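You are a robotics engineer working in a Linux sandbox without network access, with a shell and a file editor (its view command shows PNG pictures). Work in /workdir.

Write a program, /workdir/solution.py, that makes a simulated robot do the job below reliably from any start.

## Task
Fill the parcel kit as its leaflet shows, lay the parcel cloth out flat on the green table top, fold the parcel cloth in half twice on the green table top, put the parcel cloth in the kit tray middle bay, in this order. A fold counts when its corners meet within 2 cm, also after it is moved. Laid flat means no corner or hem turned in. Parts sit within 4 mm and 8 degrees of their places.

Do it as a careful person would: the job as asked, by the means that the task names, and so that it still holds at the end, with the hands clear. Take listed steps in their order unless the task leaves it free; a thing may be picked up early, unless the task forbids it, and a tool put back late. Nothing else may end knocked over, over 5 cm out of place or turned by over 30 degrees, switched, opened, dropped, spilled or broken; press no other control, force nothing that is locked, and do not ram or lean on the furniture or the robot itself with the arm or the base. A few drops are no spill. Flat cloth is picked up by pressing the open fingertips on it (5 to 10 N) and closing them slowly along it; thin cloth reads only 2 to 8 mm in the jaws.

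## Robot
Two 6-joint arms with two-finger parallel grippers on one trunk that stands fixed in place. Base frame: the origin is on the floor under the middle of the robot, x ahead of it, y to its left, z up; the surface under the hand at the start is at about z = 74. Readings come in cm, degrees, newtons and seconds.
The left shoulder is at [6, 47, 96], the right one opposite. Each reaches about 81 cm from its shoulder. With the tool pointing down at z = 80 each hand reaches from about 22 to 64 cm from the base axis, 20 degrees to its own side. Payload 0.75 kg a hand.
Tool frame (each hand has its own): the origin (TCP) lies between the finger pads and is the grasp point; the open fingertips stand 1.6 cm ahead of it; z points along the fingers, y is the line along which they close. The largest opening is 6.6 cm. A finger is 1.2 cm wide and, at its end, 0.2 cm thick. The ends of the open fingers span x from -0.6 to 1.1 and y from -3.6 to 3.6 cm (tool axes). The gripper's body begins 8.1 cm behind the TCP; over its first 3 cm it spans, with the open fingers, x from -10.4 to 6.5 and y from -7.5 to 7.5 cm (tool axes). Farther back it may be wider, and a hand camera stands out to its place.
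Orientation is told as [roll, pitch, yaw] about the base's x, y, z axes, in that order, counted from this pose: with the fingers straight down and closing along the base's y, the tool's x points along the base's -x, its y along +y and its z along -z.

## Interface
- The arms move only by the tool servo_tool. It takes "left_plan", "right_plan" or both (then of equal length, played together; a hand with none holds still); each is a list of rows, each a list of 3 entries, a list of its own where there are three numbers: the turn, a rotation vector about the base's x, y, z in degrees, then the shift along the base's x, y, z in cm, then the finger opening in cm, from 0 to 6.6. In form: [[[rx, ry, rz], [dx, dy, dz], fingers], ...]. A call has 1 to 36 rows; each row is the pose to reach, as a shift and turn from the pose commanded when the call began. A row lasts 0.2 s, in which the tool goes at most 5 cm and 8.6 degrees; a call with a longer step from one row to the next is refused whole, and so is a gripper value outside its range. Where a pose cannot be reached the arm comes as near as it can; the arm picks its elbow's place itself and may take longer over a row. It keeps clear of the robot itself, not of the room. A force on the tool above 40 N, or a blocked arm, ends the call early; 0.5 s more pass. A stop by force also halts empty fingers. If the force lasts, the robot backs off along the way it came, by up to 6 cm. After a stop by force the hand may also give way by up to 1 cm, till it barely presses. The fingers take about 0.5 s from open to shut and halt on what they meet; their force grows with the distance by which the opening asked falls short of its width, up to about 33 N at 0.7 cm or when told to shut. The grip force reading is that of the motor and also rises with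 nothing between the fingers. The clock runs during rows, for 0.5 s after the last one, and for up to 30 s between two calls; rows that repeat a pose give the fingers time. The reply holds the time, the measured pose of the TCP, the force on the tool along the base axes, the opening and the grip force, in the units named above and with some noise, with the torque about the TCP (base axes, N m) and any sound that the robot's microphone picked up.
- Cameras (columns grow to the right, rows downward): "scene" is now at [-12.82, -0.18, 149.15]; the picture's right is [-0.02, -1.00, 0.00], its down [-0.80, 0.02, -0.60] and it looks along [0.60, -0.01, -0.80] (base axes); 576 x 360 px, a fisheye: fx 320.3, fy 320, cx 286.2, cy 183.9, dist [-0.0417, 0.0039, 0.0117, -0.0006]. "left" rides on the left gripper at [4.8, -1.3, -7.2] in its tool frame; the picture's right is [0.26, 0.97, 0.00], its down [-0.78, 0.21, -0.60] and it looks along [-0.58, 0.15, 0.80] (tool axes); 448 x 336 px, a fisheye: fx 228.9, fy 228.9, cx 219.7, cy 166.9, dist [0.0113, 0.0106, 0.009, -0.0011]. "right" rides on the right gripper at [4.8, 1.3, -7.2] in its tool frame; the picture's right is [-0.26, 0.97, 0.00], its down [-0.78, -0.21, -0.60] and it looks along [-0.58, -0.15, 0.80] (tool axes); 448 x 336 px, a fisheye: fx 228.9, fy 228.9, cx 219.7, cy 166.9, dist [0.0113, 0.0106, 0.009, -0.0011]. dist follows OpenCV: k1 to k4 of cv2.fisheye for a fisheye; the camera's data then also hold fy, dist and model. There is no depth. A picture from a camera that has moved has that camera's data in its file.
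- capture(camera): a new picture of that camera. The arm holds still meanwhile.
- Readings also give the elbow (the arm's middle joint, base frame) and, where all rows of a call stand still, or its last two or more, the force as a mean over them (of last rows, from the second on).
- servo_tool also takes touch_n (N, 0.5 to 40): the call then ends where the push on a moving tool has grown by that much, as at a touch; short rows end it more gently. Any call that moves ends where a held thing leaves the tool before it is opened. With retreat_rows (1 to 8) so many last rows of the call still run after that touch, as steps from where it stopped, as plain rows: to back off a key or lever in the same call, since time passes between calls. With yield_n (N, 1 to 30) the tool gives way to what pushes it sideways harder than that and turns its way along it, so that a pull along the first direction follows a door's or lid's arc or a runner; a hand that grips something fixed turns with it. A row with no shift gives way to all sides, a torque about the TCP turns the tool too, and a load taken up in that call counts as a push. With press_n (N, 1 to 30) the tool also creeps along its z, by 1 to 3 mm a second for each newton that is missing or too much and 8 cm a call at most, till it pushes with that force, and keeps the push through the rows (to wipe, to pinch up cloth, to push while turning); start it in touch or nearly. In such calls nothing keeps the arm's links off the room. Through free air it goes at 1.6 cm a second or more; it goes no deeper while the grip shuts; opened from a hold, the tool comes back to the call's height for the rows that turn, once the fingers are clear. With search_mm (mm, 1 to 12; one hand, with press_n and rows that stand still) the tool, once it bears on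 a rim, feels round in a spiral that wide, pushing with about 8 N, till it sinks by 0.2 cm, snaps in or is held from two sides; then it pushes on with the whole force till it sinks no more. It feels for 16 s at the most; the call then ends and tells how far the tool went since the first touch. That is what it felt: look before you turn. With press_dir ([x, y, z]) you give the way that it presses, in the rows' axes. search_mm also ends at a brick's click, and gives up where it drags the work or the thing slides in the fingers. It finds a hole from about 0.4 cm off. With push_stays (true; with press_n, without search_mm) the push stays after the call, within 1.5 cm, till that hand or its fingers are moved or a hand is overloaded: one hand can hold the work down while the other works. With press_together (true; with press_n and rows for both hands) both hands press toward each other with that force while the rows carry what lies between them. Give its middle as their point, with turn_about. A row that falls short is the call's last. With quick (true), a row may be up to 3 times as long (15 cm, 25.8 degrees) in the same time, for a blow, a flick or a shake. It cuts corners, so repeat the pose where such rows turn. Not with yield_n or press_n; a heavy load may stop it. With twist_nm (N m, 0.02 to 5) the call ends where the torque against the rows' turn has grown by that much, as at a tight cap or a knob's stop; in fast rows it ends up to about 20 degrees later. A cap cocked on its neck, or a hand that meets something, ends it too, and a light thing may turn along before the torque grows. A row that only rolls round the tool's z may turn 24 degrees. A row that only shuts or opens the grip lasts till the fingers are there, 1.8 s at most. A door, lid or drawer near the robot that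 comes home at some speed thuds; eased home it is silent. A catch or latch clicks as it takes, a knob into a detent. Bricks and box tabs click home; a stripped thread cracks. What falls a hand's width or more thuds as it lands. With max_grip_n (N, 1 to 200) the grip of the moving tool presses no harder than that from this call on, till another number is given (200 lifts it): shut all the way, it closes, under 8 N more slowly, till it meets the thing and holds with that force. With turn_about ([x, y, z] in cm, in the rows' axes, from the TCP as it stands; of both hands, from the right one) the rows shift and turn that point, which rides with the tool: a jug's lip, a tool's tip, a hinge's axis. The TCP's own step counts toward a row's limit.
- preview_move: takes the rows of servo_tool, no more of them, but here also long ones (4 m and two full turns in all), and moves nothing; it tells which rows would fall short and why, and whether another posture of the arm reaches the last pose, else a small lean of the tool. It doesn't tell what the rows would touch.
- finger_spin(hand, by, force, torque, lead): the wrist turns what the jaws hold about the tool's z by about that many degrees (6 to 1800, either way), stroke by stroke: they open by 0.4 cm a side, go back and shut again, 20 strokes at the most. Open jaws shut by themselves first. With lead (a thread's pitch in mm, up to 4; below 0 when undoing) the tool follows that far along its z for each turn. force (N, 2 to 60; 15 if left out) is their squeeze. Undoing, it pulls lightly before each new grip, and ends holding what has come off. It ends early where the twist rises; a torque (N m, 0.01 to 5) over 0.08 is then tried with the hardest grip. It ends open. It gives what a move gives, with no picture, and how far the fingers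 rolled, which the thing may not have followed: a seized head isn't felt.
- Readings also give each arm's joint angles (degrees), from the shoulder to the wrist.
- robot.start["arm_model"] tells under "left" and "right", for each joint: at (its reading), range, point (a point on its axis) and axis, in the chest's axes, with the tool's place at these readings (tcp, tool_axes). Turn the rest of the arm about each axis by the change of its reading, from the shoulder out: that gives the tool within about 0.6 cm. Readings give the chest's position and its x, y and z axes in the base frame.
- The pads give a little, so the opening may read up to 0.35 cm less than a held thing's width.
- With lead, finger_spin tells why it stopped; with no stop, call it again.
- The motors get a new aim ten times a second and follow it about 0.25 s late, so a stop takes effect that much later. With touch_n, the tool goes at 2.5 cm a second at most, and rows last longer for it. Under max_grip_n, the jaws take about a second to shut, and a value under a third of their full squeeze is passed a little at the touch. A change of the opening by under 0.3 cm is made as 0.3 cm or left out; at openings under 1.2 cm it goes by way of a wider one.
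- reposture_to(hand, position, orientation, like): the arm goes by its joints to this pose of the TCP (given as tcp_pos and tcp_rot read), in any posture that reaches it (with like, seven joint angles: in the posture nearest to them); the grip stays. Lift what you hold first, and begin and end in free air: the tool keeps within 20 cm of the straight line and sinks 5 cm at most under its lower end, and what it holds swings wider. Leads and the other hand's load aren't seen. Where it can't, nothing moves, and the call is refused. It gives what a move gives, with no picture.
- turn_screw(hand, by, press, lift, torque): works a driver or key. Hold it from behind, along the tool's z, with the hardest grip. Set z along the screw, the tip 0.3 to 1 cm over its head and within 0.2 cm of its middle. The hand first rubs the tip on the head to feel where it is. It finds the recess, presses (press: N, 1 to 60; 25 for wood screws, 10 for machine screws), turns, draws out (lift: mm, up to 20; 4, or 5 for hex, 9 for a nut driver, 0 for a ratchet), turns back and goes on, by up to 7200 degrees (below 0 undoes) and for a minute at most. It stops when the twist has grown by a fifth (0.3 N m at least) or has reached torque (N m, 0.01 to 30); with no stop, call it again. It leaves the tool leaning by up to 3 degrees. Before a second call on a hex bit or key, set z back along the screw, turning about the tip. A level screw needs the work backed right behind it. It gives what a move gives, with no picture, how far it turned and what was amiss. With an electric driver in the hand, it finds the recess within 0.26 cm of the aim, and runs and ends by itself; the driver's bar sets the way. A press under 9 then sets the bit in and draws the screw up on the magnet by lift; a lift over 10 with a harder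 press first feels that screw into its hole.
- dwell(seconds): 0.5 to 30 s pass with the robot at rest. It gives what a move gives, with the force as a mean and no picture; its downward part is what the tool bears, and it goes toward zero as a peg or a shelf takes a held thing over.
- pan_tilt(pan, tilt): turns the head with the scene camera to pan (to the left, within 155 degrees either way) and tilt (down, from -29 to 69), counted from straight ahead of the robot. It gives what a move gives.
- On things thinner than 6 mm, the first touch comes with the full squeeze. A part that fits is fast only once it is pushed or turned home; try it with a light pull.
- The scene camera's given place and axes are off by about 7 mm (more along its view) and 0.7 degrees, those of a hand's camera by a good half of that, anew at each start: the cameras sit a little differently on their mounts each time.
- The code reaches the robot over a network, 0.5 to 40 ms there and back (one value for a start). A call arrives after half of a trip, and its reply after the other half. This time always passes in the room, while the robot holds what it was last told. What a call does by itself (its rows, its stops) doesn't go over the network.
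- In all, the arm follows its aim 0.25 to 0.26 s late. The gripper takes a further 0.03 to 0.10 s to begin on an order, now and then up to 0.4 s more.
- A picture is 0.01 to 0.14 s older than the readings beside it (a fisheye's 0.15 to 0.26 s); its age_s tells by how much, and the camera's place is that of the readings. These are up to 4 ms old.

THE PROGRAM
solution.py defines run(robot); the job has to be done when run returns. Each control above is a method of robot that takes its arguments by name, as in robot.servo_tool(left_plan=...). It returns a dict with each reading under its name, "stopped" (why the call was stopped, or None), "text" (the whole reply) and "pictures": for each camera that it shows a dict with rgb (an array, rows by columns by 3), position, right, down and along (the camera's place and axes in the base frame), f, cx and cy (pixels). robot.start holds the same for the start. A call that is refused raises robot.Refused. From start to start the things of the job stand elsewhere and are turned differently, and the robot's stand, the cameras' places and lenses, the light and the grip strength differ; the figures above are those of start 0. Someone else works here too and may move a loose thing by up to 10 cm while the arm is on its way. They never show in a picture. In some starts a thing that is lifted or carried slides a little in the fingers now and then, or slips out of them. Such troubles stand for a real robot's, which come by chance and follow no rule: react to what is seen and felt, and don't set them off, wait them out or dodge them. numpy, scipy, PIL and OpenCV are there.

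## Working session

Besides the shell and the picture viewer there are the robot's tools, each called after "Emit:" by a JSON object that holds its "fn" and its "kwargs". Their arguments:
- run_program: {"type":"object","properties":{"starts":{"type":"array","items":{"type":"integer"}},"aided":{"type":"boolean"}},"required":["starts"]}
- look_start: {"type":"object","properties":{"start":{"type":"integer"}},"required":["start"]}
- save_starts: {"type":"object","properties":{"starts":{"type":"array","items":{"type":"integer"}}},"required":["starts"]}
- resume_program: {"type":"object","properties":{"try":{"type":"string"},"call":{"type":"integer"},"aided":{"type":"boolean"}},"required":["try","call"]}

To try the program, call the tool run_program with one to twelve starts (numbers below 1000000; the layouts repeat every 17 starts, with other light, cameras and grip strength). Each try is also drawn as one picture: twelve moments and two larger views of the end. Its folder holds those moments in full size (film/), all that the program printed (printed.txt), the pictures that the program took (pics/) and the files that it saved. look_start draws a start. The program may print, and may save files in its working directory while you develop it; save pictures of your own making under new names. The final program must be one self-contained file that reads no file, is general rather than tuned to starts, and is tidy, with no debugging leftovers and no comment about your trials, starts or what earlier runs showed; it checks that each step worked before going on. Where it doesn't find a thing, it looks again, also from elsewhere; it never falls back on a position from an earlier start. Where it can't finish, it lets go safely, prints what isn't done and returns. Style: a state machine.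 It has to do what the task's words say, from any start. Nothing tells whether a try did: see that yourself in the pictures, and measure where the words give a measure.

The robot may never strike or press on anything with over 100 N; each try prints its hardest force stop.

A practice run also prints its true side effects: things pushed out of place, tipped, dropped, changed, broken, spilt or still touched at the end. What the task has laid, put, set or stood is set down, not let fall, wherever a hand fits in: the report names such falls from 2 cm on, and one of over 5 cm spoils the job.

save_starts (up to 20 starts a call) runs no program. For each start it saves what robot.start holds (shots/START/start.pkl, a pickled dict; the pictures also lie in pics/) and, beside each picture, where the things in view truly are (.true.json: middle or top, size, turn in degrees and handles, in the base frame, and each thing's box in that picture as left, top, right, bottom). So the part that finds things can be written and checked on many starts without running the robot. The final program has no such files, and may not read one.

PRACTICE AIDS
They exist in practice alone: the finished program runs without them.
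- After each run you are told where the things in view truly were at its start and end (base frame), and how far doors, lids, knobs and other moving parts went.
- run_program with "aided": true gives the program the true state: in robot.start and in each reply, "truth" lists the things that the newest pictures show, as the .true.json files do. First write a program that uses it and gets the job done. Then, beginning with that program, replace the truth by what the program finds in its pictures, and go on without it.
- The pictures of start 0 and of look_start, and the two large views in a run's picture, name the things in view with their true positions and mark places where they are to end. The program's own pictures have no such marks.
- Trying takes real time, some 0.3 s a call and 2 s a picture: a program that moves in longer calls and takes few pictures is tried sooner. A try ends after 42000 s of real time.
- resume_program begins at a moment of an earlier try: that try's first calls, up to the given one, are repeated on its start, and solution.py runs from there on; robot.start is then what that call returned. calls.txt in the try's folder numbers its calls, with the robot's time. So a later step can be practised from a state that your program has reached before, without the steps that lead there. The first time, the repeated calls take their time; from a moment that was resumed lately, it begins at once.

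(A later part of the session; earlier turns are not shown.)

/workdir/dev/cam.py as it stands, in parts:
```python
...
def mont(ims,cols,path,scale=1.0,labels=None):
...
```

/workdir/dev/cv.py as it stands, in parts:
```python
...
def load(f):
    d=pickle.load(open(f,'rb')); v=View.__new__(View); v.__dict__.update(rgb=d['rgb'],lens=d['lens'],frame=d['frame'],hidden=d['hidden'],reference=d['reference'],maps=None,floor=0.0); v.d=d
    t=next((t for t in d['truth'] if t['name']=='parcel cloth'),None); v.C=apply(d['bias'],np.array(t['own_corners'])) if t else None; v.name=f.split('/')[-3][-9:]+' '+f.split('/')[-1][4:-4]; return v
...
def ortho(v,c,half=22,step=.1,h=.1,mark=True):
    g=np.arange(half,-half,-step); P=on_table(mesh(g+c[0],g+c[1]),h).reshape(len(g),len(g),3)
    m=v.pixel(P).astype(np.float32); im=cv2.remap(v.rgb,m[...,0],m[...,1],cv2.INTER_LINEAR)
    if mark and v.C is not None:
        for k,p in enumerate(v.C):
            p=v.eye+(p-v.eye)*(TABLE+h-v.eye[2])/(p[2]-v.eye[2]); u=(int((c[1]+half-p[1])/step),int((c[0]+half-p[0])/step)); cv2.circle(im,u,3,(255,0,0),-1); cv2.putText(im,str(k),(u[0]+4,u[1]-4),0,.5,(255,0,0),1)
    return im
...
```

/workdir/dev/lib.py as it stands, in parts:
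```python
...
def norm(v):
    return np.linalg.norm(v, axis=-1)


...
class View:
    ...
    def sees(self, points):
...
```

View /workdir/pics/a.png

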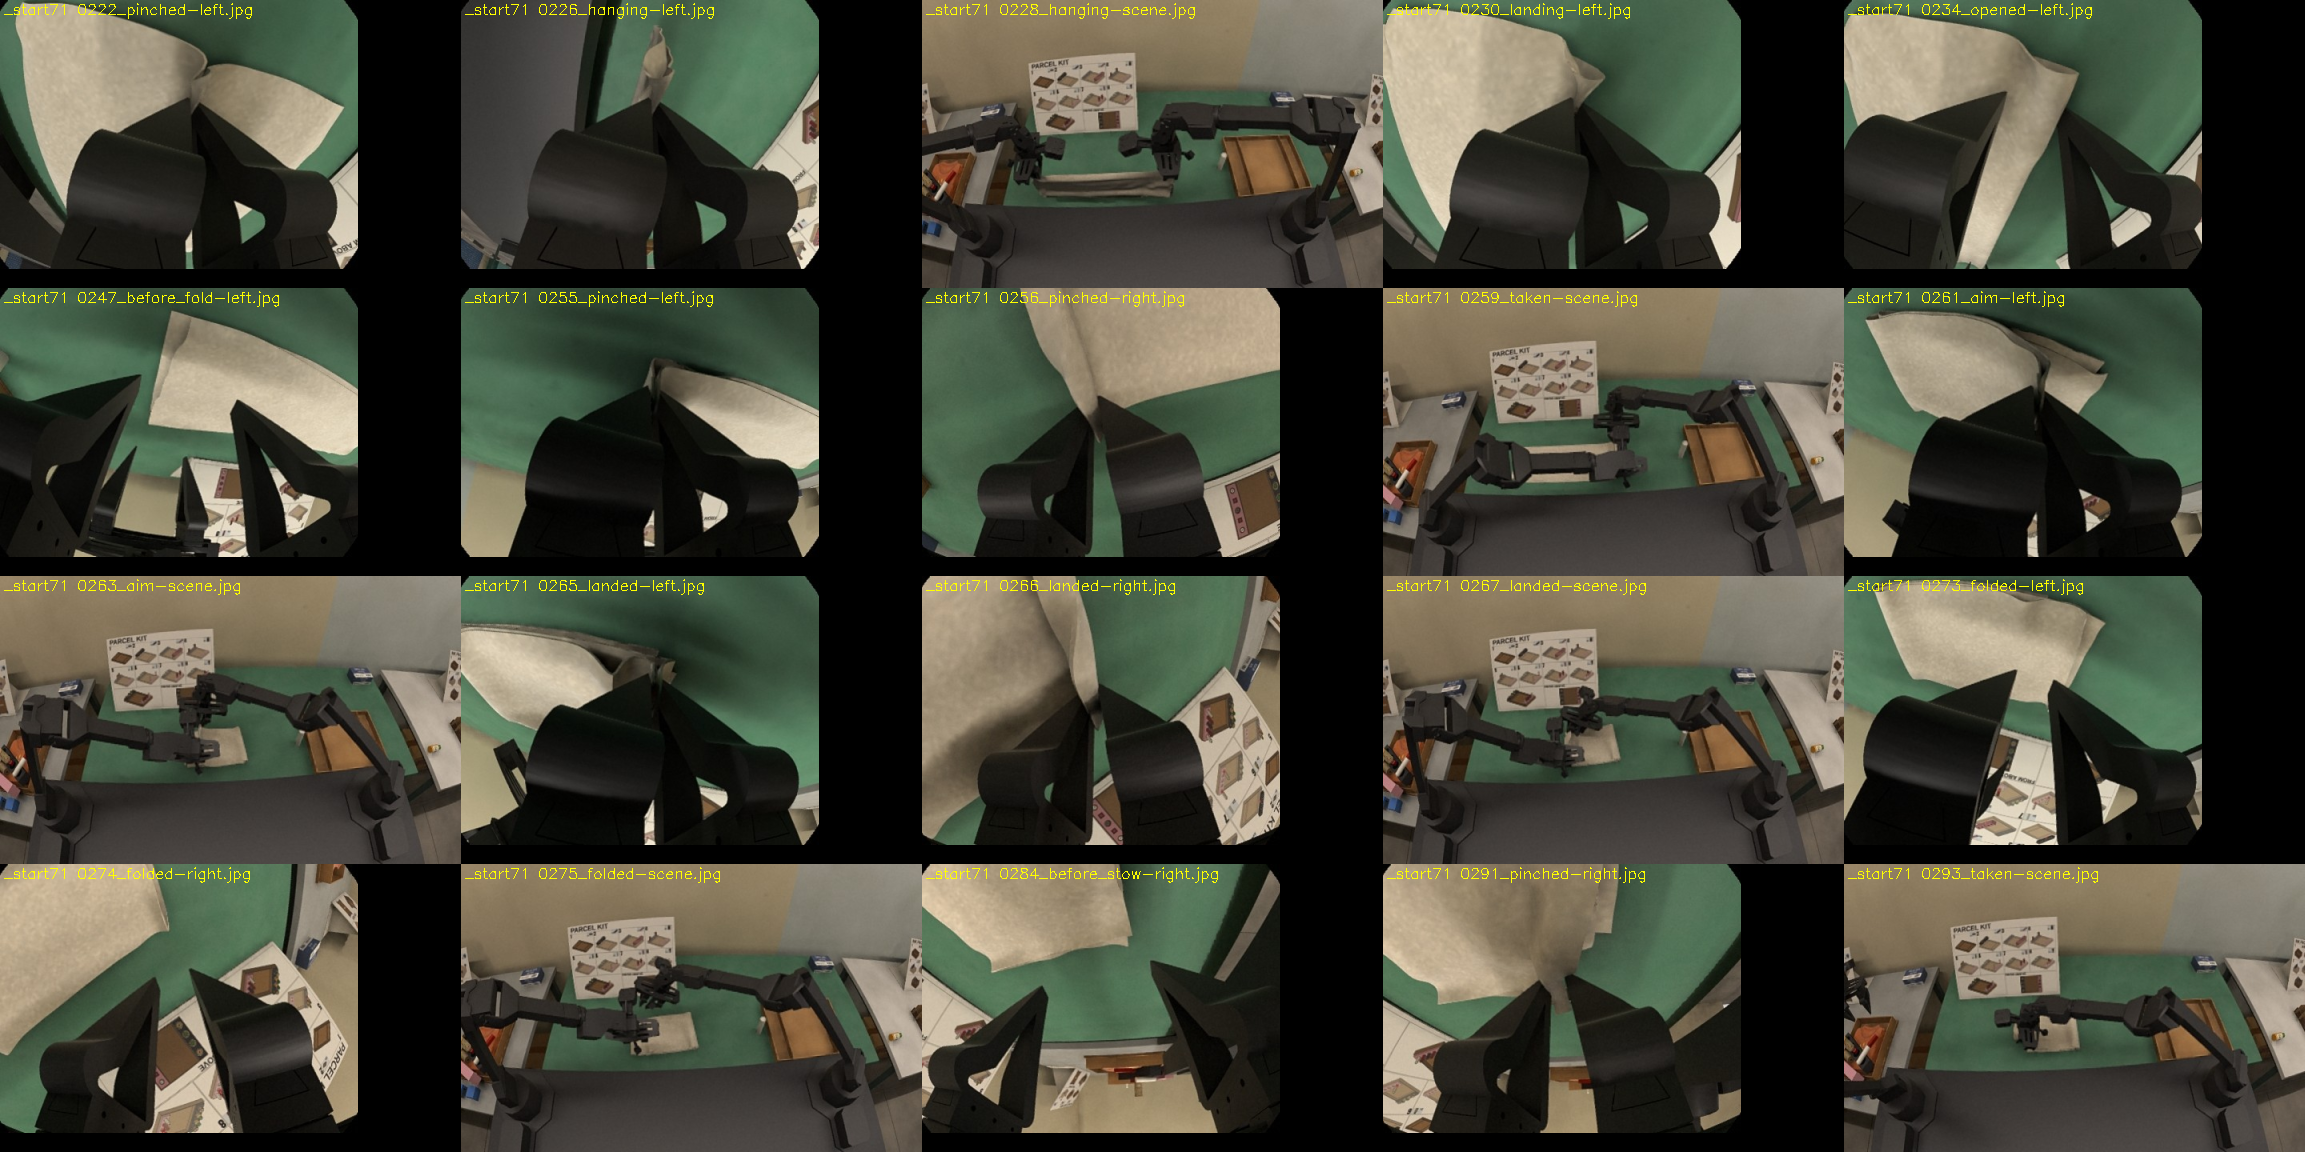

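```bash
cd /workdir && cat dev/zoom.py dev/zoom1.py; cat > dev/z2.py <<'E'
# z2.py RUN "[(start,call,corner),...]" : close-ups of corners in the views of a look
import sys; sys.path.insert(0,'/workdir/dev')
from cv import *
ims=[];names=[]
for s,n,k in eval(sys.argv[2]):
    fs=[f for f in sorted(glob.glob(f'/workdir/runs/{sys.argv[1]}_start{s}/keep/view*.pkl')) if n-6<int(f.split('view')[-1][:4])<=n+int(sys.argv[3])]
    vs=[load(f) for f in fs]; C=[v for v in vs if v.C is not None][-1].C[k] if int(sys.argv[3])==0 else [v for v in vs if v.C is not None][0].C[k]
    vs=sorted([v for v in vs if v.sees(C[None])[0] or 1],key=lambda v: norm(v.eye-C))[:2]
    for v in vs: ims.append(ortho(v,C,9,.06,.3)); names.append('%d %d c%d %s'%(s,n,k,v.name[-5:]))
mont(ims,6,'/workdir/pics/a.png',1,names)
E
python3 dev/z2.py 017 "[(69,221,0),(63,233,0),(63,142,0),(73,208,2),(73,208,3),(73,244,2),(72,168,0),(72,168,1),(65,170,2),(70,192,3),(70,253,2),(74,216,0)]" 0
```

```text
# zoom.py : ortho close-ups of the four true corners: list of (run, lo, hi)
import sys; sys.path.insert(0,'/workdir/dev')
from cv import *
ims=[];names=[]
for run,lo,hi in eval(sys.argv[1]):
    vs=[v for v in (load(f) for f in sorted(glob.glob(f'/workdir/runs/{run}/keep/view*_v-*.pkl')) if lo<=int(f.split('view')[-1][:4])<=hi)]
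    for k in range(4):
        C=vs[0].C[k]; v=min(vs,key=lambda v:norm(v.eye-C)+1000*(not v.sees(C[None])[0]))
        ims.append(ortho(v,C,6,.04)); names.append('%s c%d z%.1f d%.0f'%(v.name[-14:],k,C[2]-74.1,norm(v.eye-C)))
mont(ims,4,'/workdir/pics/a.png',1.0,names)
# closest raw views of one true corner
import sys; sys.path.insert(0,'/workdir/dev')
from cv import *
ims=[];names=[]
k=int(sys.argv[2])
for run in eval(sys.argv[1]):
    out=[]
    for f in sorted(glob.glob(f'/workdir/runs/{run}/keep/view*_v-[lr]*.pkl')):
        v=load(f)
        if v.C is not None and norm(v.eye-v.C[k])<22 and v.C[k][2]<77:
            u=v.pixel(v.C[k][None])[0]
            if 30<u[0]<418 and 30<u[1]<306: out.append((v,u))
    for v,u in out[:4]:
        M=np.float32([[2.4,0,150-2.4*u[0]],[0,2.4,150-2.4*u[1]]]); im=cv2.warpAffine(v.rgb,M,(300,300),flags=cv2.INTER_CUBIC); cv2.circle(im,(150,150),2,(255,0,0),-1)
        ims.append(im); names.append('%s %s'%(run[-2:],v.name[-12:]))
mont(ims,4,'/workdir/pics/a.png',1.0,names)
```

View /workdir/pics/a.png

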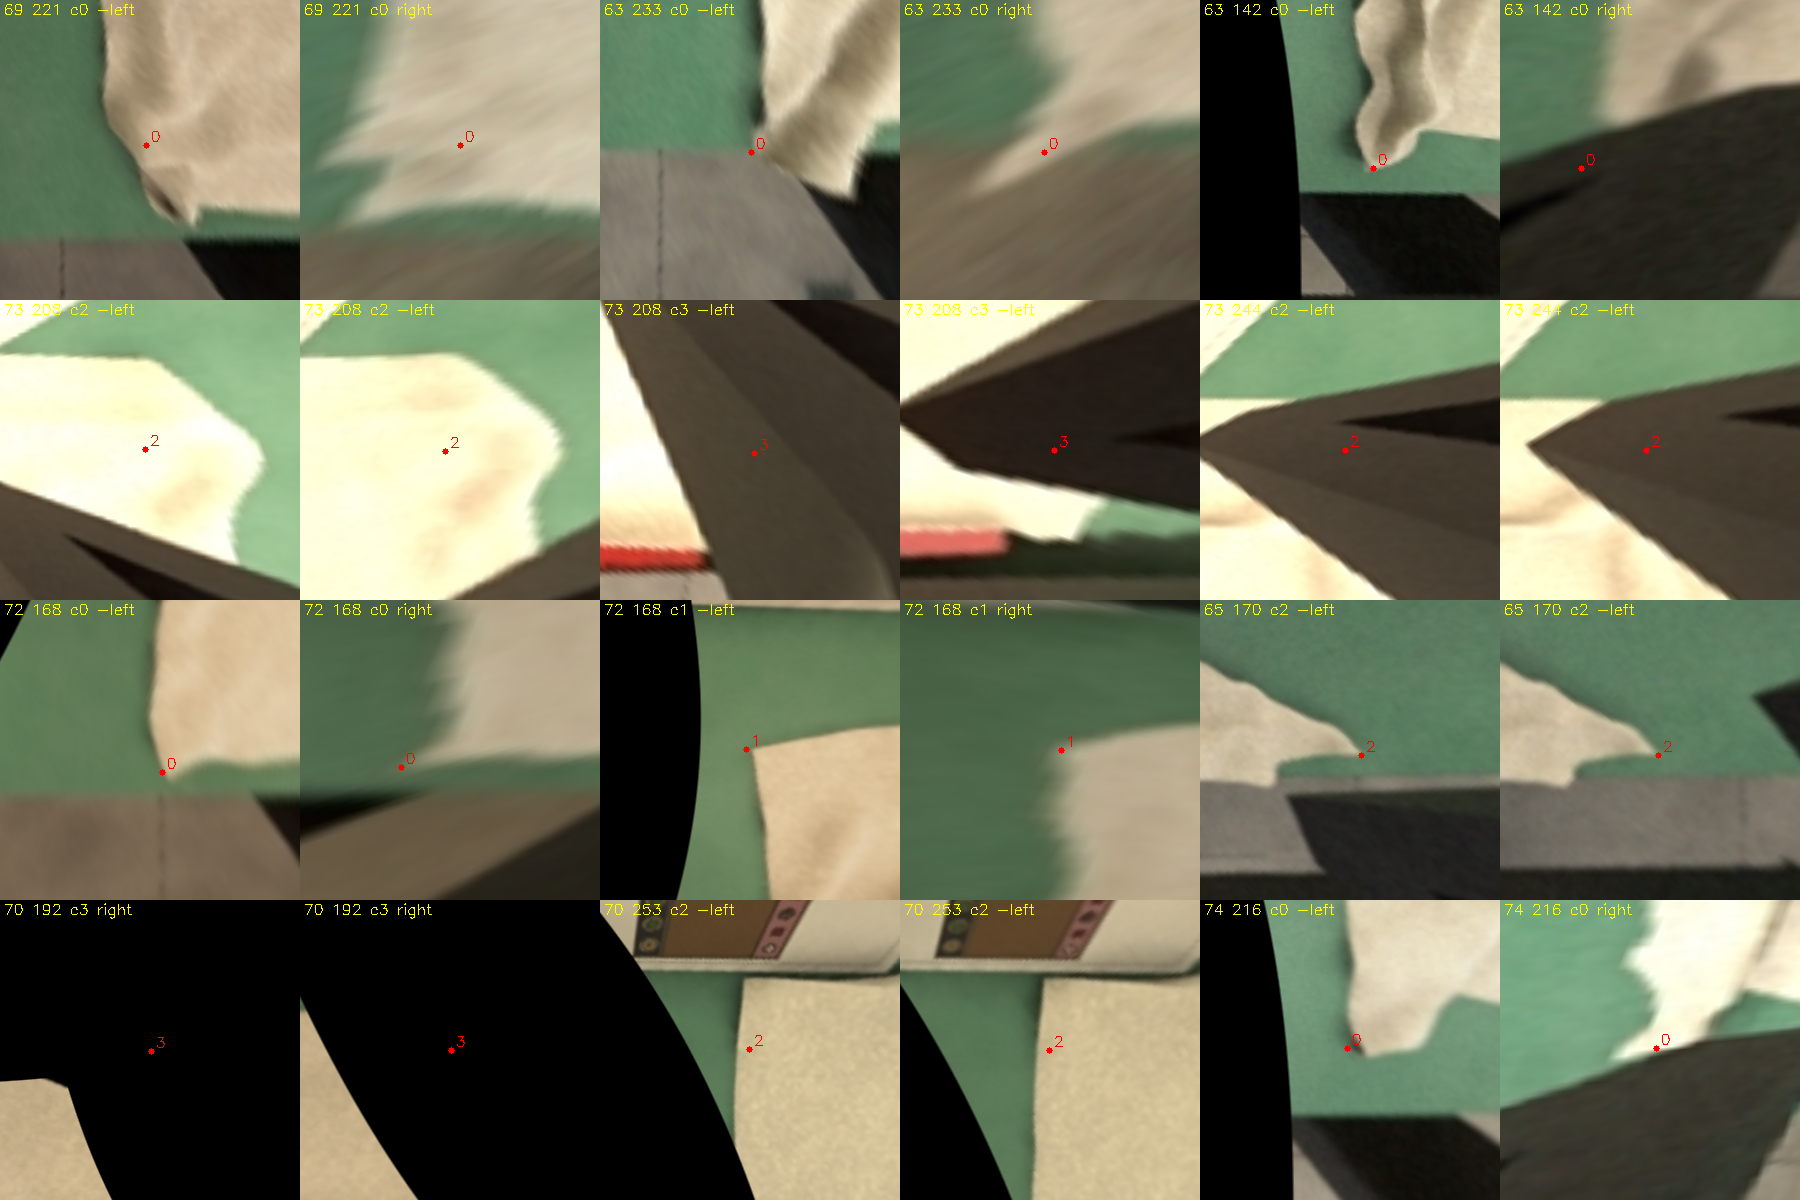

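```bash
cd /workdir && sed -n 1,56p dev/dbg.py; head -c 600 runs/017_start74/calls.txt; echo; grep -v TEXT runs/017_start74/log.txt | awk -F'[][ ]' '$2>=185 && $2<=217' | cut -c1-250
```

```text
import numpy as np, pickle, cv2, time, os
from PIL import Image
np.set_printoptions(suppress=True,linewidth=220,precision=2)
QUIET=[False]; ECHO=[False]; STATE={'t':0,'n':0}
def fmt(a):
    if isinstance(a,np.ndarray) and a.shape==(4,4):
        return 'P(%.2f %.2f %.2f|x %.1f|z %.3f %.3f %.3f)'%(*a[:3,3],np.degrees(np.arctan2(a[1,0],a[0,0])),*a[:3,2])
    if isinstance(a,(float,np.floating)): return '%.2f'%a
    if isinstance(a,(list,tuple)): return '('+' '.join(fmt(x) for x in a)+')'
    return str(a)
def log(*a):
    s='[%d %.0f] '%(STATE['n'],STATE['t'])+' '.join(fmt(x) for x in a)
    if ECHO[0]: print(s)
    elif not QUIET[0]:
        with open('log.txt','a') as f: f.write(s+'\n')
def keep(name,obj):
    if ECHO[0] or QUIET[0]: return
    os.makedirs('keep',exist_ok=True)
    pickle.dump(obj,open('keep/%s.pkl'%name,'wb'))
def overlay(view,items=(),z=1):
    im=view.rgb.copy(); im[view.hidden>0]=im[view.hidden>0]//2+np.uint8([0,0,50])
    im=cv2.resize(im,None,fx=z,fy=z,interpolation=cv2.INTER_CUBIC)
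    for k,it in enumerate(items):
        P=it[0].edges(it[1],view.eye)[0] if isinstance(it,tuple) else np.reshape(it,(-1,3))
        for u in (view.pixel(P)+.5)*z-.5: cv2.circle(im,(int(round(u[0])),int(round(u[1]))),1 if isinstance(it,tuple) else 2,[(0,255,255),(255,255,0),(255,0,255)][k%3],-1)
    return im
def snap(name,view,items=()):
    if ECHO[0] or QUIET[0]: return
    os.makedirs('dbg',exist_ok=True)
    im=view if isinstance(view,np.ndarray) else overlay(view,items,2)
    Image.fromarray(im).save('dbg/%04d_%s.jpg'%(STATE['n'],name.replace(' ','_')),quality=90)
def truth(thing):
    """the true entry nearest to a thing's supposed middle, as text"""
    try:
        T=thing.T;m=thing.middle if hasattr(thing.shape,'length') else T[:3,3]-T[:3,2]*thing.shape.half[2]
        t=min((t for t in STATE['truth'] if t['name']==thing.shape.name),key=lambda t:np.linalg.norm(t['centre']-m))
        return 'mine-true %s true %s yaw %s tilt %s'%((m-t['centre']).round(2),t['centre'],t.get('yaw'),t.get('tilt'))
    except Exception as e: return ''
def _shared(G): return {k:v for k,v in G.items() if k in ('TRAY','BLACK','PINK','REEL','BOTTLE','CANDLE','WAX','SEAL','LEAFLET')}
def checkpoint(job,state,G):
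    if ECHO[0] or QUIET[0]: return
    ids={id(v):k for k,v in _shared(G).items()};ids[id(job.rig.robot)]='robot'
    class P(pickle.Pickler):
        def persistent_id(s,o):
            if isinstance(o,type) and G.get(o.__name__) is o: return 'class '+o.__name__
            return ids.get(id(o))
        def reducer_override(s,o):
            if type(o).__name__=='View': return (object.__new__,(type(o),),dict(o.__dict__,maps=None))
            return NotImplemented
    os.makedirs('keep',exist_ok=True)
    P(open('keep/ck%04d.pkl'%STATE['n'],'wb'),2).dump((job,state,dict(STATE)))
def restore(path,robot,G):
    class U(pickle.Unpickler):
        def persistent_load(s,k): return robot if k=='robot' else G[k[6:]] if k.startswith('class ') else G[k]
    job,state,st=U(open(path,'rb')).load();STATE.update(st)
    return job,state
1 1.2 s pan_tilt
2 3.0 s servo_tool
3 8.6 s servo_tool
4 8.6 s capture
5 12.9 s servo_tool
6 12.9 s capture
7 13.1 s capture
8 16.5 s servo_tool
9 16.6 s capture
10 16.8 s capture
11 19.5 s servo_tool
12 19.5 s capture
13 19.8 s capture
14 24.8 s servo_tool
15 24.8 s capture
16 25.0 s capture
17 29.4 s servo_tool
18 29.4 s capture
19 29.6 s capture
20 32.7 s servo_tool
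21 32.7 s capture
22 32.9 s capture
23 36.3 s servo_tool
24 36.3 s capture
25 36.5 s capture
26 44.0 s servo_tool
27 48.7 s servo_tool
28 48.8 s capture
29 51.2 s servo_tool
30 51.2 s capture
31 58.7 s servo_tool
32 66.2 s servo
[185 387] TRUE look ((21.70 -7.80 74.10) (20.80 21.00 74.10) (51.80 21.21 74.50) (52.60 -7.69 74.20)) open 0.74 top 76.00 d01 28.8 d32 28.9 d03 30.9 d12 31.0 max 42.8
[185 387] shape [31.44 29.82 30.74 28.9 ] area 0.75 0.76 depths -0.36 0.34 tips (0.69 0.41 1.09 0.62) sure 0.77
[185 387] XP flat? 2 seen spread true False 0.74 [28.81 31.   28.91 30.9 ]
[185 387] did inspect min 41.46
[185 387] STATE spread CHECKPOINT 185 30.66 -17.72 386.80
[185 387] pair -1.84 5.73 1.00 ((left [21.86 -8.05] 52.21 0.45) (right [52.67 -7.32] 139.54 0.79))
[189 397] gone 2.56
[190 398] learn: outlier right [ 0.07  0.64 -1.3   0.19  0.86 -0.29]
[192 401] pressed (([ 0.   -0.05  0.01] [ 3.  -4.6 12.2] -0.04 23.43) ([ 0.12 -0.08  0.01] [0.2 1.1 9.9] -0.13 15.73))
[194 413] stroked (([-0.34  0.13  0.05] [-1.6  1.4  5.8] 0.21) ([-0.23  0.05  0.02] [-1.7 -1.6  0.5] 0.21))
[195 414] lifted 0 ((left 4.40 0.21) (right 4.40 0.21))
[197 414] TRUE pinched ((21.80 -7.20 77.30) (20.11 19.09 74.10) (53.20 19.82 74.50) (52.70 -5.59 77.70)) open 0.72 top 78.80 d01 26.5 d32 25.6 d03 30.9 d12 33.1 max 41.5
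[197 414] widths (0.21 0.21) ([23.25 -6.43 78.75] [51.28 -5.34 79.01])
[201 423] hang 27.50 True
[201 423] lay 25.89 1.00 23.37 26.50 0 0 (P(26.28 19.04 75.70|x 133.1|z -0.188 0.201 -0.961) P(26.27 -7.04 75.70|x -135.5|z -0.196 -0.193 -0.961))
[202 424] short 0 36 50 (P(36.51 16.06 122.36|x 117.4|z 0.034 -0.241 -0.970) P(34.84 -8.61 121.82|x -103.2|z 0.419 0.098 -0.903))
[207 435] TRUE landing ((24.90 20.71 74.50) (51.99 23.61 74.10) (46.23 -14.71 74.10) (25.00 -7.89 75.10)) open 0.74 top 76.90 d01 27.2 d32 22.3 d03 28.6 d12 38.8 max 41.5
[207 435] widths (0.21 0.21) ([25.97 19.49 76.07] [26.04 -7.   76.41])
[209 438] pressed (([-0.15  0.25  0.03] [ 0.5 -0.5 19.6] -0.24 17.09) ([-0.06  0.21  0.04] [ 0.5 -2.3 10.2] 0.17 15.46))
[210 441] stroked (([-0.12  0.08  0.06] [ 1.3 -2.1  1.8] 4.63) ([0.02 0.47 0.05] [4.7 6.8 2.8] 4.58))
[212 445] did spread min 49.10
[212 445] STATE inspect CHECKPOINT 212 24.60 -8.39 444.80
[216 448] TRUE look ((24.79 22.61 74.10) (52.09 23.71 74.10) (46.53 -14.61 74.10) (24.01 -8.59 74.10)) open 0.79 top 76.60 d01 27.3 d32 23.3 d03 31.2 d12 38.7 max 43.1
[216 448] shape [30.39 38.85 26.4  34.03] area 0.80 0.85 depths -1.83 3.63 tips (24.91 5.49 1.63 1.74) sure 1.00
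[216 448] XP flat? 3 seen spread true False 0.79 [27.32 38.72 23.31 31.21]
[216 448] did inspect min 49.31
[216 448] STATE spread CHECKPOINT 216 39.24 -20.46 448.40
[216 448] did spread min 49.32
[216 448] STATE fetch CHECKPOINT 216 39.24 -20.46 448.40
[216 448] fetch right [26.56 -9.16 74.  ] [28.42 -1.85 75.  ]
```

```bash
cd /workdir && cat src/d_rig.py
```

```text
# ---------------------------------------------------------------- the robot in its room

class Thing:
    """Something on the table or in a hand; T is None while its place is not known."""

    def __init__(self, shape, T=None):
        self.shape, self.T, self.placed = shape, T, False
        self.handled = 0

    def distance(self, points):
        return self.shape.distance(apply(inv(self.T), points))

    @property
    def middle(self):
        return apply(self.T, self.shape.length / 2 * Z) if isinstance(self.shape, Part) else pos(self.T)

    @property
    def top(self):
        return TABLE + (27 if self.shape is LEAFLET else 10)

    @property
    def standing(self):
        return self.T[2, 2] > 0.9


class Rig:
    """Moves the arms clear of what is known to stand about, and takes pictures."""

    def __init__(self, robot):
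        self.robot = robot
        self.arms = self.left, self.right = [Arm(name, robot.start) for name in ("left", "right")]
        self.things = []
        self.calibration = self.reference = None

    def other(self, arm):
        return self.left if arm is self.right else self.right

    def call(self, name, **arguments):
        try:
            reply = getattr(self.robot, name)(**arguments)
        except self.robot.Refused as refusal:
            raise Retry(f"{name} was refused: {refusal}")
        dbg.STATE['n'] += 1; dbg.STATE['t'] = reply.get('time', dbg.STATE['t']); dbg.STATE['truth'] = reply.get('truth') or dbg.STATE.get('truth')  # DBG
        if name == 'servo_tool' and (extra := [l for l in reply['text'].splitlines() if l.strip() and not re.match(r'(time|left_|right_|chest|head|truth)', l)]): log('TEXT', ' | '.join(extra)[:400])  # DBG
        if "left_tcp_pos" in reply:
            for arm in self.arms:
                arm.read(reply)
                if reply.get("stopped"):
                    arm.resync()
        return reply

    # ------------------------------------------------------------ moving

    def follow(self, paths, free=True, openings=None, cloth=None, **options):
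        """Plays joint paths together, the fingers going evenly to any openings; free: nothing is to be touched.

        With cloth ("held" or "pressed") the move goes on after a finger has lost touch with it.
        """
        count = max(len(path) for path in paths.values()) + 1
        grips = {arm: np.full(count, arm.grip) for arm in paths}
        for arm, opening in (openings or {}).items():
            arm.grip = opening
            grips[arm] = np.interp(np.arange(count), (-1, count - 2), (arm.width, opening)).clip(0, OPEN)
        paths = {arm: np.vstack([path] + [path[-1]] * (count - len(path))) for arm, path in paths.items()}
        plans = {arm: arm.commands(path) for arm, path in paths.items()}
        starts, done, shortfalls = {arm: arm.joints for arm in paths}, 0, 0
        while done < count:
            rows = {arm: self.rows(arm, poses[done:done + 36], grips[arm][done:]) for arm, poses in plans.items()}
            length = min(len(r) for r in rows.values())
            reply = self.call("servo_tool", **{arm.name + "_plan": r[:length] for arm, r in rows.items()}, **options)
            slip = cloth and re.search(r"row (\d+).*left the tool", reply["stopped"] or "")
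            if slip:
                for arm in paths if cloth == "pressed" else ():
                    arm.command = arm.fk(arm.q)
                done += max(1, min(int(slip[1]), length - 1))
                continue
            if reply["stopped"]:
                return reply["stopped"]
            for arm, r in rows.items():
                spin, shift, _ = r[length - 1]
                arm.command = pose(pos(arm.command) + shift, rot(spin) @ arm.command[:3, :3])
            if any(norm(pos(arm.command) - pos(arm.fk(arm.q))) > 5 for arm in paths):
                for arm in paths:
                    arm.resync()
                shortfalls += 1
                log('short', done, length, count, [arm.tcp for arm in paths])  # DBG
                if not cloth or shortfalls > 8:
                    return "the arm fell short"
                gaps = sum(norm(pos(poses[done:done + length]) - pos(arm.command)) for arm, poses in plans.items())
                length = min(gaps.argmin() + 2, count - done - 1)
            done += length
        for arm, path in paths.items():
            if free:
                arm.learn(path[-1] - (path[-4] if count > 3 else starts[arm]))
        return None

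    @staticmethod
    def rows(arm, poses, grips):
        """Servo rows to as many of these poses as one call can take."""
        rows, last = [], np.zeros(6)
        for T, grip in zip(poses, grips):
            row = np.r_[rotvec(T[:3, :3] @ arm.command[:3, :3].T), pos(T) - pos(arm.command)]
            excess = max(norm(row[:3] - last[:3]) / 8.4, norm(row[3:] - last[3:]) / 4.9)
            if excess > 1 and rows:
                break
            last = row / max(excess, 1)
            rows.append([last[:3].tolist(), last[3:].tolist(), float(grip)])
        return rows

    def must(self, paths, **options):
        stopped = self.follow(paths, **options)
        if stopped:
            raise Retry(f"a move was stopped: {stopped}")

    def slide(self, arm, *poses, step=3.0, **options):
        """Moves the tool straight through these poses."""
        self.must({arm: self.way(arm, poses, step)}, **options)

    @staticmethod
    def way(arm, poses, step):
        path = np.vstack([arm.line(A, B, step) for A, B in zip([arm.tcp, *poses], poses)])
        if np.abs(np.diff(np.vstack([arm.joints, path]), axis=0)).max() > 40:
            raise Retry(f"the {arm.name} arm cannot go that way")
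        return path

    def glide(self, stops, step=2.0, **options):
        """Moves the tools in step with each other, each straight through its list of poses."""
        stops = {arm: [arm.tcp, *poses] for arm, poses in stops.items()}
        legs = {arm: [(A, pos(B) - pos(A), rotvec(B[:3, :3] @ A[:3, :3].T)) for A, B in zip(poses, poses[1:])]
                for arm, poses in stops.items()}
        rows = np.max([[max(norm(shift) / step, norm(spin) / 6, 1e-3) for _, shift, spin in own]
                       for own in legs.values()], 0)
        ends = np.r_[0, np.cumsum(rows)]
        moments = np.interp(eased(ends[-1]) * ends[-1], ends, np.arange(len(ends)))
        paths = {}
        for arm, own in legs.items():
            index = np.minimum(moments.astype(int), len(own) - 1)
            poses = [pose(pos(own[k][0]) + s * own[k][1], rot(s * own[k][2]) @ own[k][0][:3, :3])
                     for k, s in zip(index, moments - index)]
            paths[arm] = arm.ik(np.array(poses))[0]
            if np.abs(np.diff(np.vstack([arm.joints, paths[arm]]), axis=0)).max() > 40:
                raise Retry(f"the {arm.name} arm cannot go that way")
        self.must(paths, **options)

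    def settle(self, arm, T, point=(0, 0, 0), within=0.06):
        """Corrects the last bit, until this point of the tool is over its place at T."""
        for _ in range(4):
            miss = apply(arm.tcp, point) - apply(T, point)
            log('settle', miss) if VERBOSE else 0  # DBG
            if norm(miss * (1, 1, 0.3)) < within:
                return
            self.must({arm: arm.ik(T)[0][None]})

    def fingers(self, openings, force=200, step=OPEN):
        """Opens or shuts the fingers by so many cm a row; tells whether nothing stopped them."""
        for attempt in range(3):
            count = int(np.ceil(max(abs(opening - arm.width) for arm, opening in openings.items()) / step))
            plans = {}
            for arm, opening in openings.items():
                arm.grip = float(np.clip(opening, 0, OPEN))
                widths = np.r_[np.linspace(min(arm.width, OPEN), arm.grip, count + 1)[1:], arm.grip].clip(0)
                plans[arm.name + "_plan"] = [[[0, 0, 0], [0, 0, 0], width] for width in widths.tolist()]
            if not self.call("servo_tool", max_grip_n=force, **plans)["stopped"]:
                return attempt == 0
        raise Retry("the fingers keep being stopped")

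    # ------------------------------------------------------------ keeping clear

    def clearance(self, arm, poses, opening=None, ignore=(), alone=False, loaded=False):
        """For each tool pose, the arm's least distance from the things, the stand and the other arm."""
        centres, radii = arm.balls(poses, max(arm.width, arm.grip) if opening is None else opening)
        allowance = 2.0 * (radii == 0)
        if loaded and arm.load:
            skin = arm.load.shape.skin
            centres = np.concatenate([centres, apply(poses @ arm.held, skin)], -2)
            radii, allowance = (np.r_[values, np.zeros(len(skin))] for values in (radii, allowance))
        above = (centres[..., 2] - radii - TABLE + allowance).min(-1)
        gaps = box_distance(centres - np.mean(STAND, 0), (STAND[1] - STAND[0]) / 2)
        carried = [a.load for a in self.arms]
        for thing in self.things:
            if thing.T is not None and thing not in ignore and thing not in carried:
                near = centres[..., 2] - radii < thing.top + 4
                gaps[near] = np.minimum(gaps[near], thing.distance(centres[near]))
        least = np.minimum((gaps - radii).min(-1), above)
        other = self.other(arm)
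        if not alone and norm(pos(other.tcp) - pos(other.park)) > 8:
            least = np.minimum(least, apart((centres, radii), other.balls(other.tcp, other.width)))
        return least

    def effort(self, arm, poses, starts, opening, ignore):
        """What it costs to bring the tool from starts to poses; infinite where it cannot."""
        (q, margin), (q_start, margin_start) = arm.ik(poses), arm.ik(starts)
        margin = np.minimum(margin, margin_start)
        able = (margin > 1) & (np.abs(q - q_start).max(-1) < 60)
        gaps = np.full(len(poses), np.inf)
        for share in (0,) if starts is poses else (0, 0.25, 1):
            if able.any():
                ways = shifted(poses[able], share * (pos(starts) - pos(poses))[able])
                gaps[able] = np.minimum(gaps[able], self.clearance(arm, ways, opening, ignore, alone=True))
                able &= gaps > 0.05
        return np.where(able, 1.2 * np.maximum(0, 1.8 - gaps) ** 2 + np.maximum(0, 1 - margin / 10)
                        + np.abs(q[:, 5] - arm.joints[5]) / 250, np.inf)

    def route(self, arm, goal, ignore=()):
        """A joint path to the goal that keeps clear of everything."""
        here, end = arm.tcp, arm.ik(goal)[0]
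        ends = self.clearance(arm, np.array([here, goal]), ignore=ignore, loaded=True)

        def raised(T, height):
            inward = np.arange(0, 13, 2)[:, None] * unit((arm.shoulder - pos(T)) * (1, 1, 0))
            poses = shifted(T, (max(0, height - T[2, 3]) * Z + inward) * (height > T[2, 3]))
            return poses[(arm.ik(poses)[1] > -1).argmax()]

        def ways():
            yield arm.sweep(arm.joints, end)
            middles = [None] + [arm.ik(pose(arm.shoulder + turn(2, yaw) @ (out, 0, up), tool(yaw)))[0]
                                for out, up in ((28, 8), (22, 14)) for yaw in
                                heading(pos(np.array([here, goal])) - arm.shoulder)]
            for middle, height in itertools.product(middles, (89, 94, 99, 104, 110)):
                A, B = raised(here, height), raised(goal, height)
                stops, margins = arm.ik(np.array([A, B]))
                if margins.min() > -2:
                    stops = stops if middle is None else [stops[0], middle, stops[1]]
                    yield np.vstack([arm.line(here, A)] * int(A[2, 3] > here[2, 3])
                                    + [arm.sweep(a, b) for a, b in zip(stops, stops[1:])]
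                                    + [arm.line(B, goal)] * int(B[2, 3] > goal[2, 3]))

        best = (-np.inf, None)
        for path in ways():
            fine = np.vstack([path, (path + np.vstack([arm.joints, path[:-1]])) / 2])
            poses = arm.fk(fine)
            wanted = np.minimum(3.0, np.min([gap + 0.12 * norm(pos(poses) - pos(T))
                                             for gap, T in zip(ends, (here, goal))], 0))
            spare = (self.clearance(arm, poses, ignore=ignore, loaded=True) - wanted).min()
            if spare > -0.3:
                return path
            best = max(best, (spare, path), key=lambda entry: entry[0])
        log('route: tight', best[0], ends, here, goal)  # DBG
        if best[0] < -1.5:
            raise Retry(f"no free way for the {arm.name} arm")
        return best[1]

    def go(self, arm, goal, ignore=()):
        self.must({arm: self.route(arm, goal, ignore)})

    def go_all(self, goals):
        """Moves the arms to their goals, together where their ways keep apart."""
        if len(goals) == 2:
            try:
                paths = {arm: self.route(arm, goal) for arm, goal in goals.items()}
            except Retry:
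                paths = None
            if paths:
                rows = np.arange(max(map(len, paths.values())))
                balls = [arm.balls(arm.fk(path[np.minimum(rows, len(path) - 1)]), OPEN) for arm, path in paths.items()]
                if apart(*balls).min() > 3:
                    return self.must(paths)
        for arm in sorted(goals, key=lambda a: -self.clearance(a, goals[a][None])[0]):
            self.go(arm, goals[arm])

    def rise(self, arm):
        """Lifts the tool out from among the things."""
        T = arm.tcp
        if T[2, 3] < 88:
            way = unit(Z - T[:3, 2]) * (90 - T[2, 3])
            self.follow({arm: self.way(arm, [shifted(T, way)], 2.0)})

    def park(self, *arms):
        self.go_all({arm: arm.park for arm in arms if norm(pos(arm.tcp) - pos(arm.park)) > 3})

    # ------------------------------------------------------------ looking

    def picture(self, arm=None):
        """A view from this arm's camera, or from the head."""
        name = arm.name if arm else "scene"
        picture = self.call("capture", camera=name)["pictures"][name]
        if arm:
            view = View(picture, arm.tcp @ arm.mount, self.reference)
            view.arm, view.q = arm, arm.q
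            view.hide_fingers(arm.tcp, arm.width)
            if arm.width > OPEN - 0.2:
                arm.sight = copy.copy(view)
                view.hidden = view.hidden.copy()
        else:
            self.calibration = self.calibration or Calibration(self.arms, camera_pose(picture))
            view = View(picture, self.calibration.scene, self.reference)
            self.reference = view.reference
        for seen in self.arms:
            if seen is not arm:
                centres, radii = seen.balls(seen.tcp, seen.width)
                view.hide_balls(centres, np.maximum(radii, 0.5))
        return view

    def viewpoint(self, arm, target, distance, yaws=range(-165, 181, 15), pitches=(15, 0, 30, -15, -30, -45),
                  rolls=(0,), points=None):
        """A tool pose from which the camera has the target, and most of the points, in the free part of its picture."""
        angles = mesh(yaws, pitches, rolls)
        R = tool(*angles.T)
        poses = pose(target - R @ (distance * unit(np.array([-0.25, 0, 1])) + pos(arm.mount)), R)
        q, margin = arm.ik(poses)
        cost = (np.abs(q - arm.joints).max(1) / 90 + np.abs(angles[:, 1] - pitches[0]) / 30
                + 100 * (margin < 3) + 100 * (self.clearance(arm, poses, loaded=True) < 3))
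        for k in np.flatnonzero(cost < 100) if points is not None else ():
            arm.sight.frame = poses[k] @ arm.mount
            cost[k] += 20 * (1 - arm.sight.sees(points).mean())
        return poses[cost.argmin()] if cost.min() < 100 else None


def apart(one, two):
    """The least gap between two sets of balls."""
    (a, ra), (b, rb) = one, two
    square = (a * a).sum(-1)[..., None] + (b * b).sum(-1)[..., None, :] - 2 * a @ np.swapaxes(b, -1, -2)
    return (np.sqrt(np.maximum(square, 0)) - ra[:, None] - rb).min((-1, -2))
```

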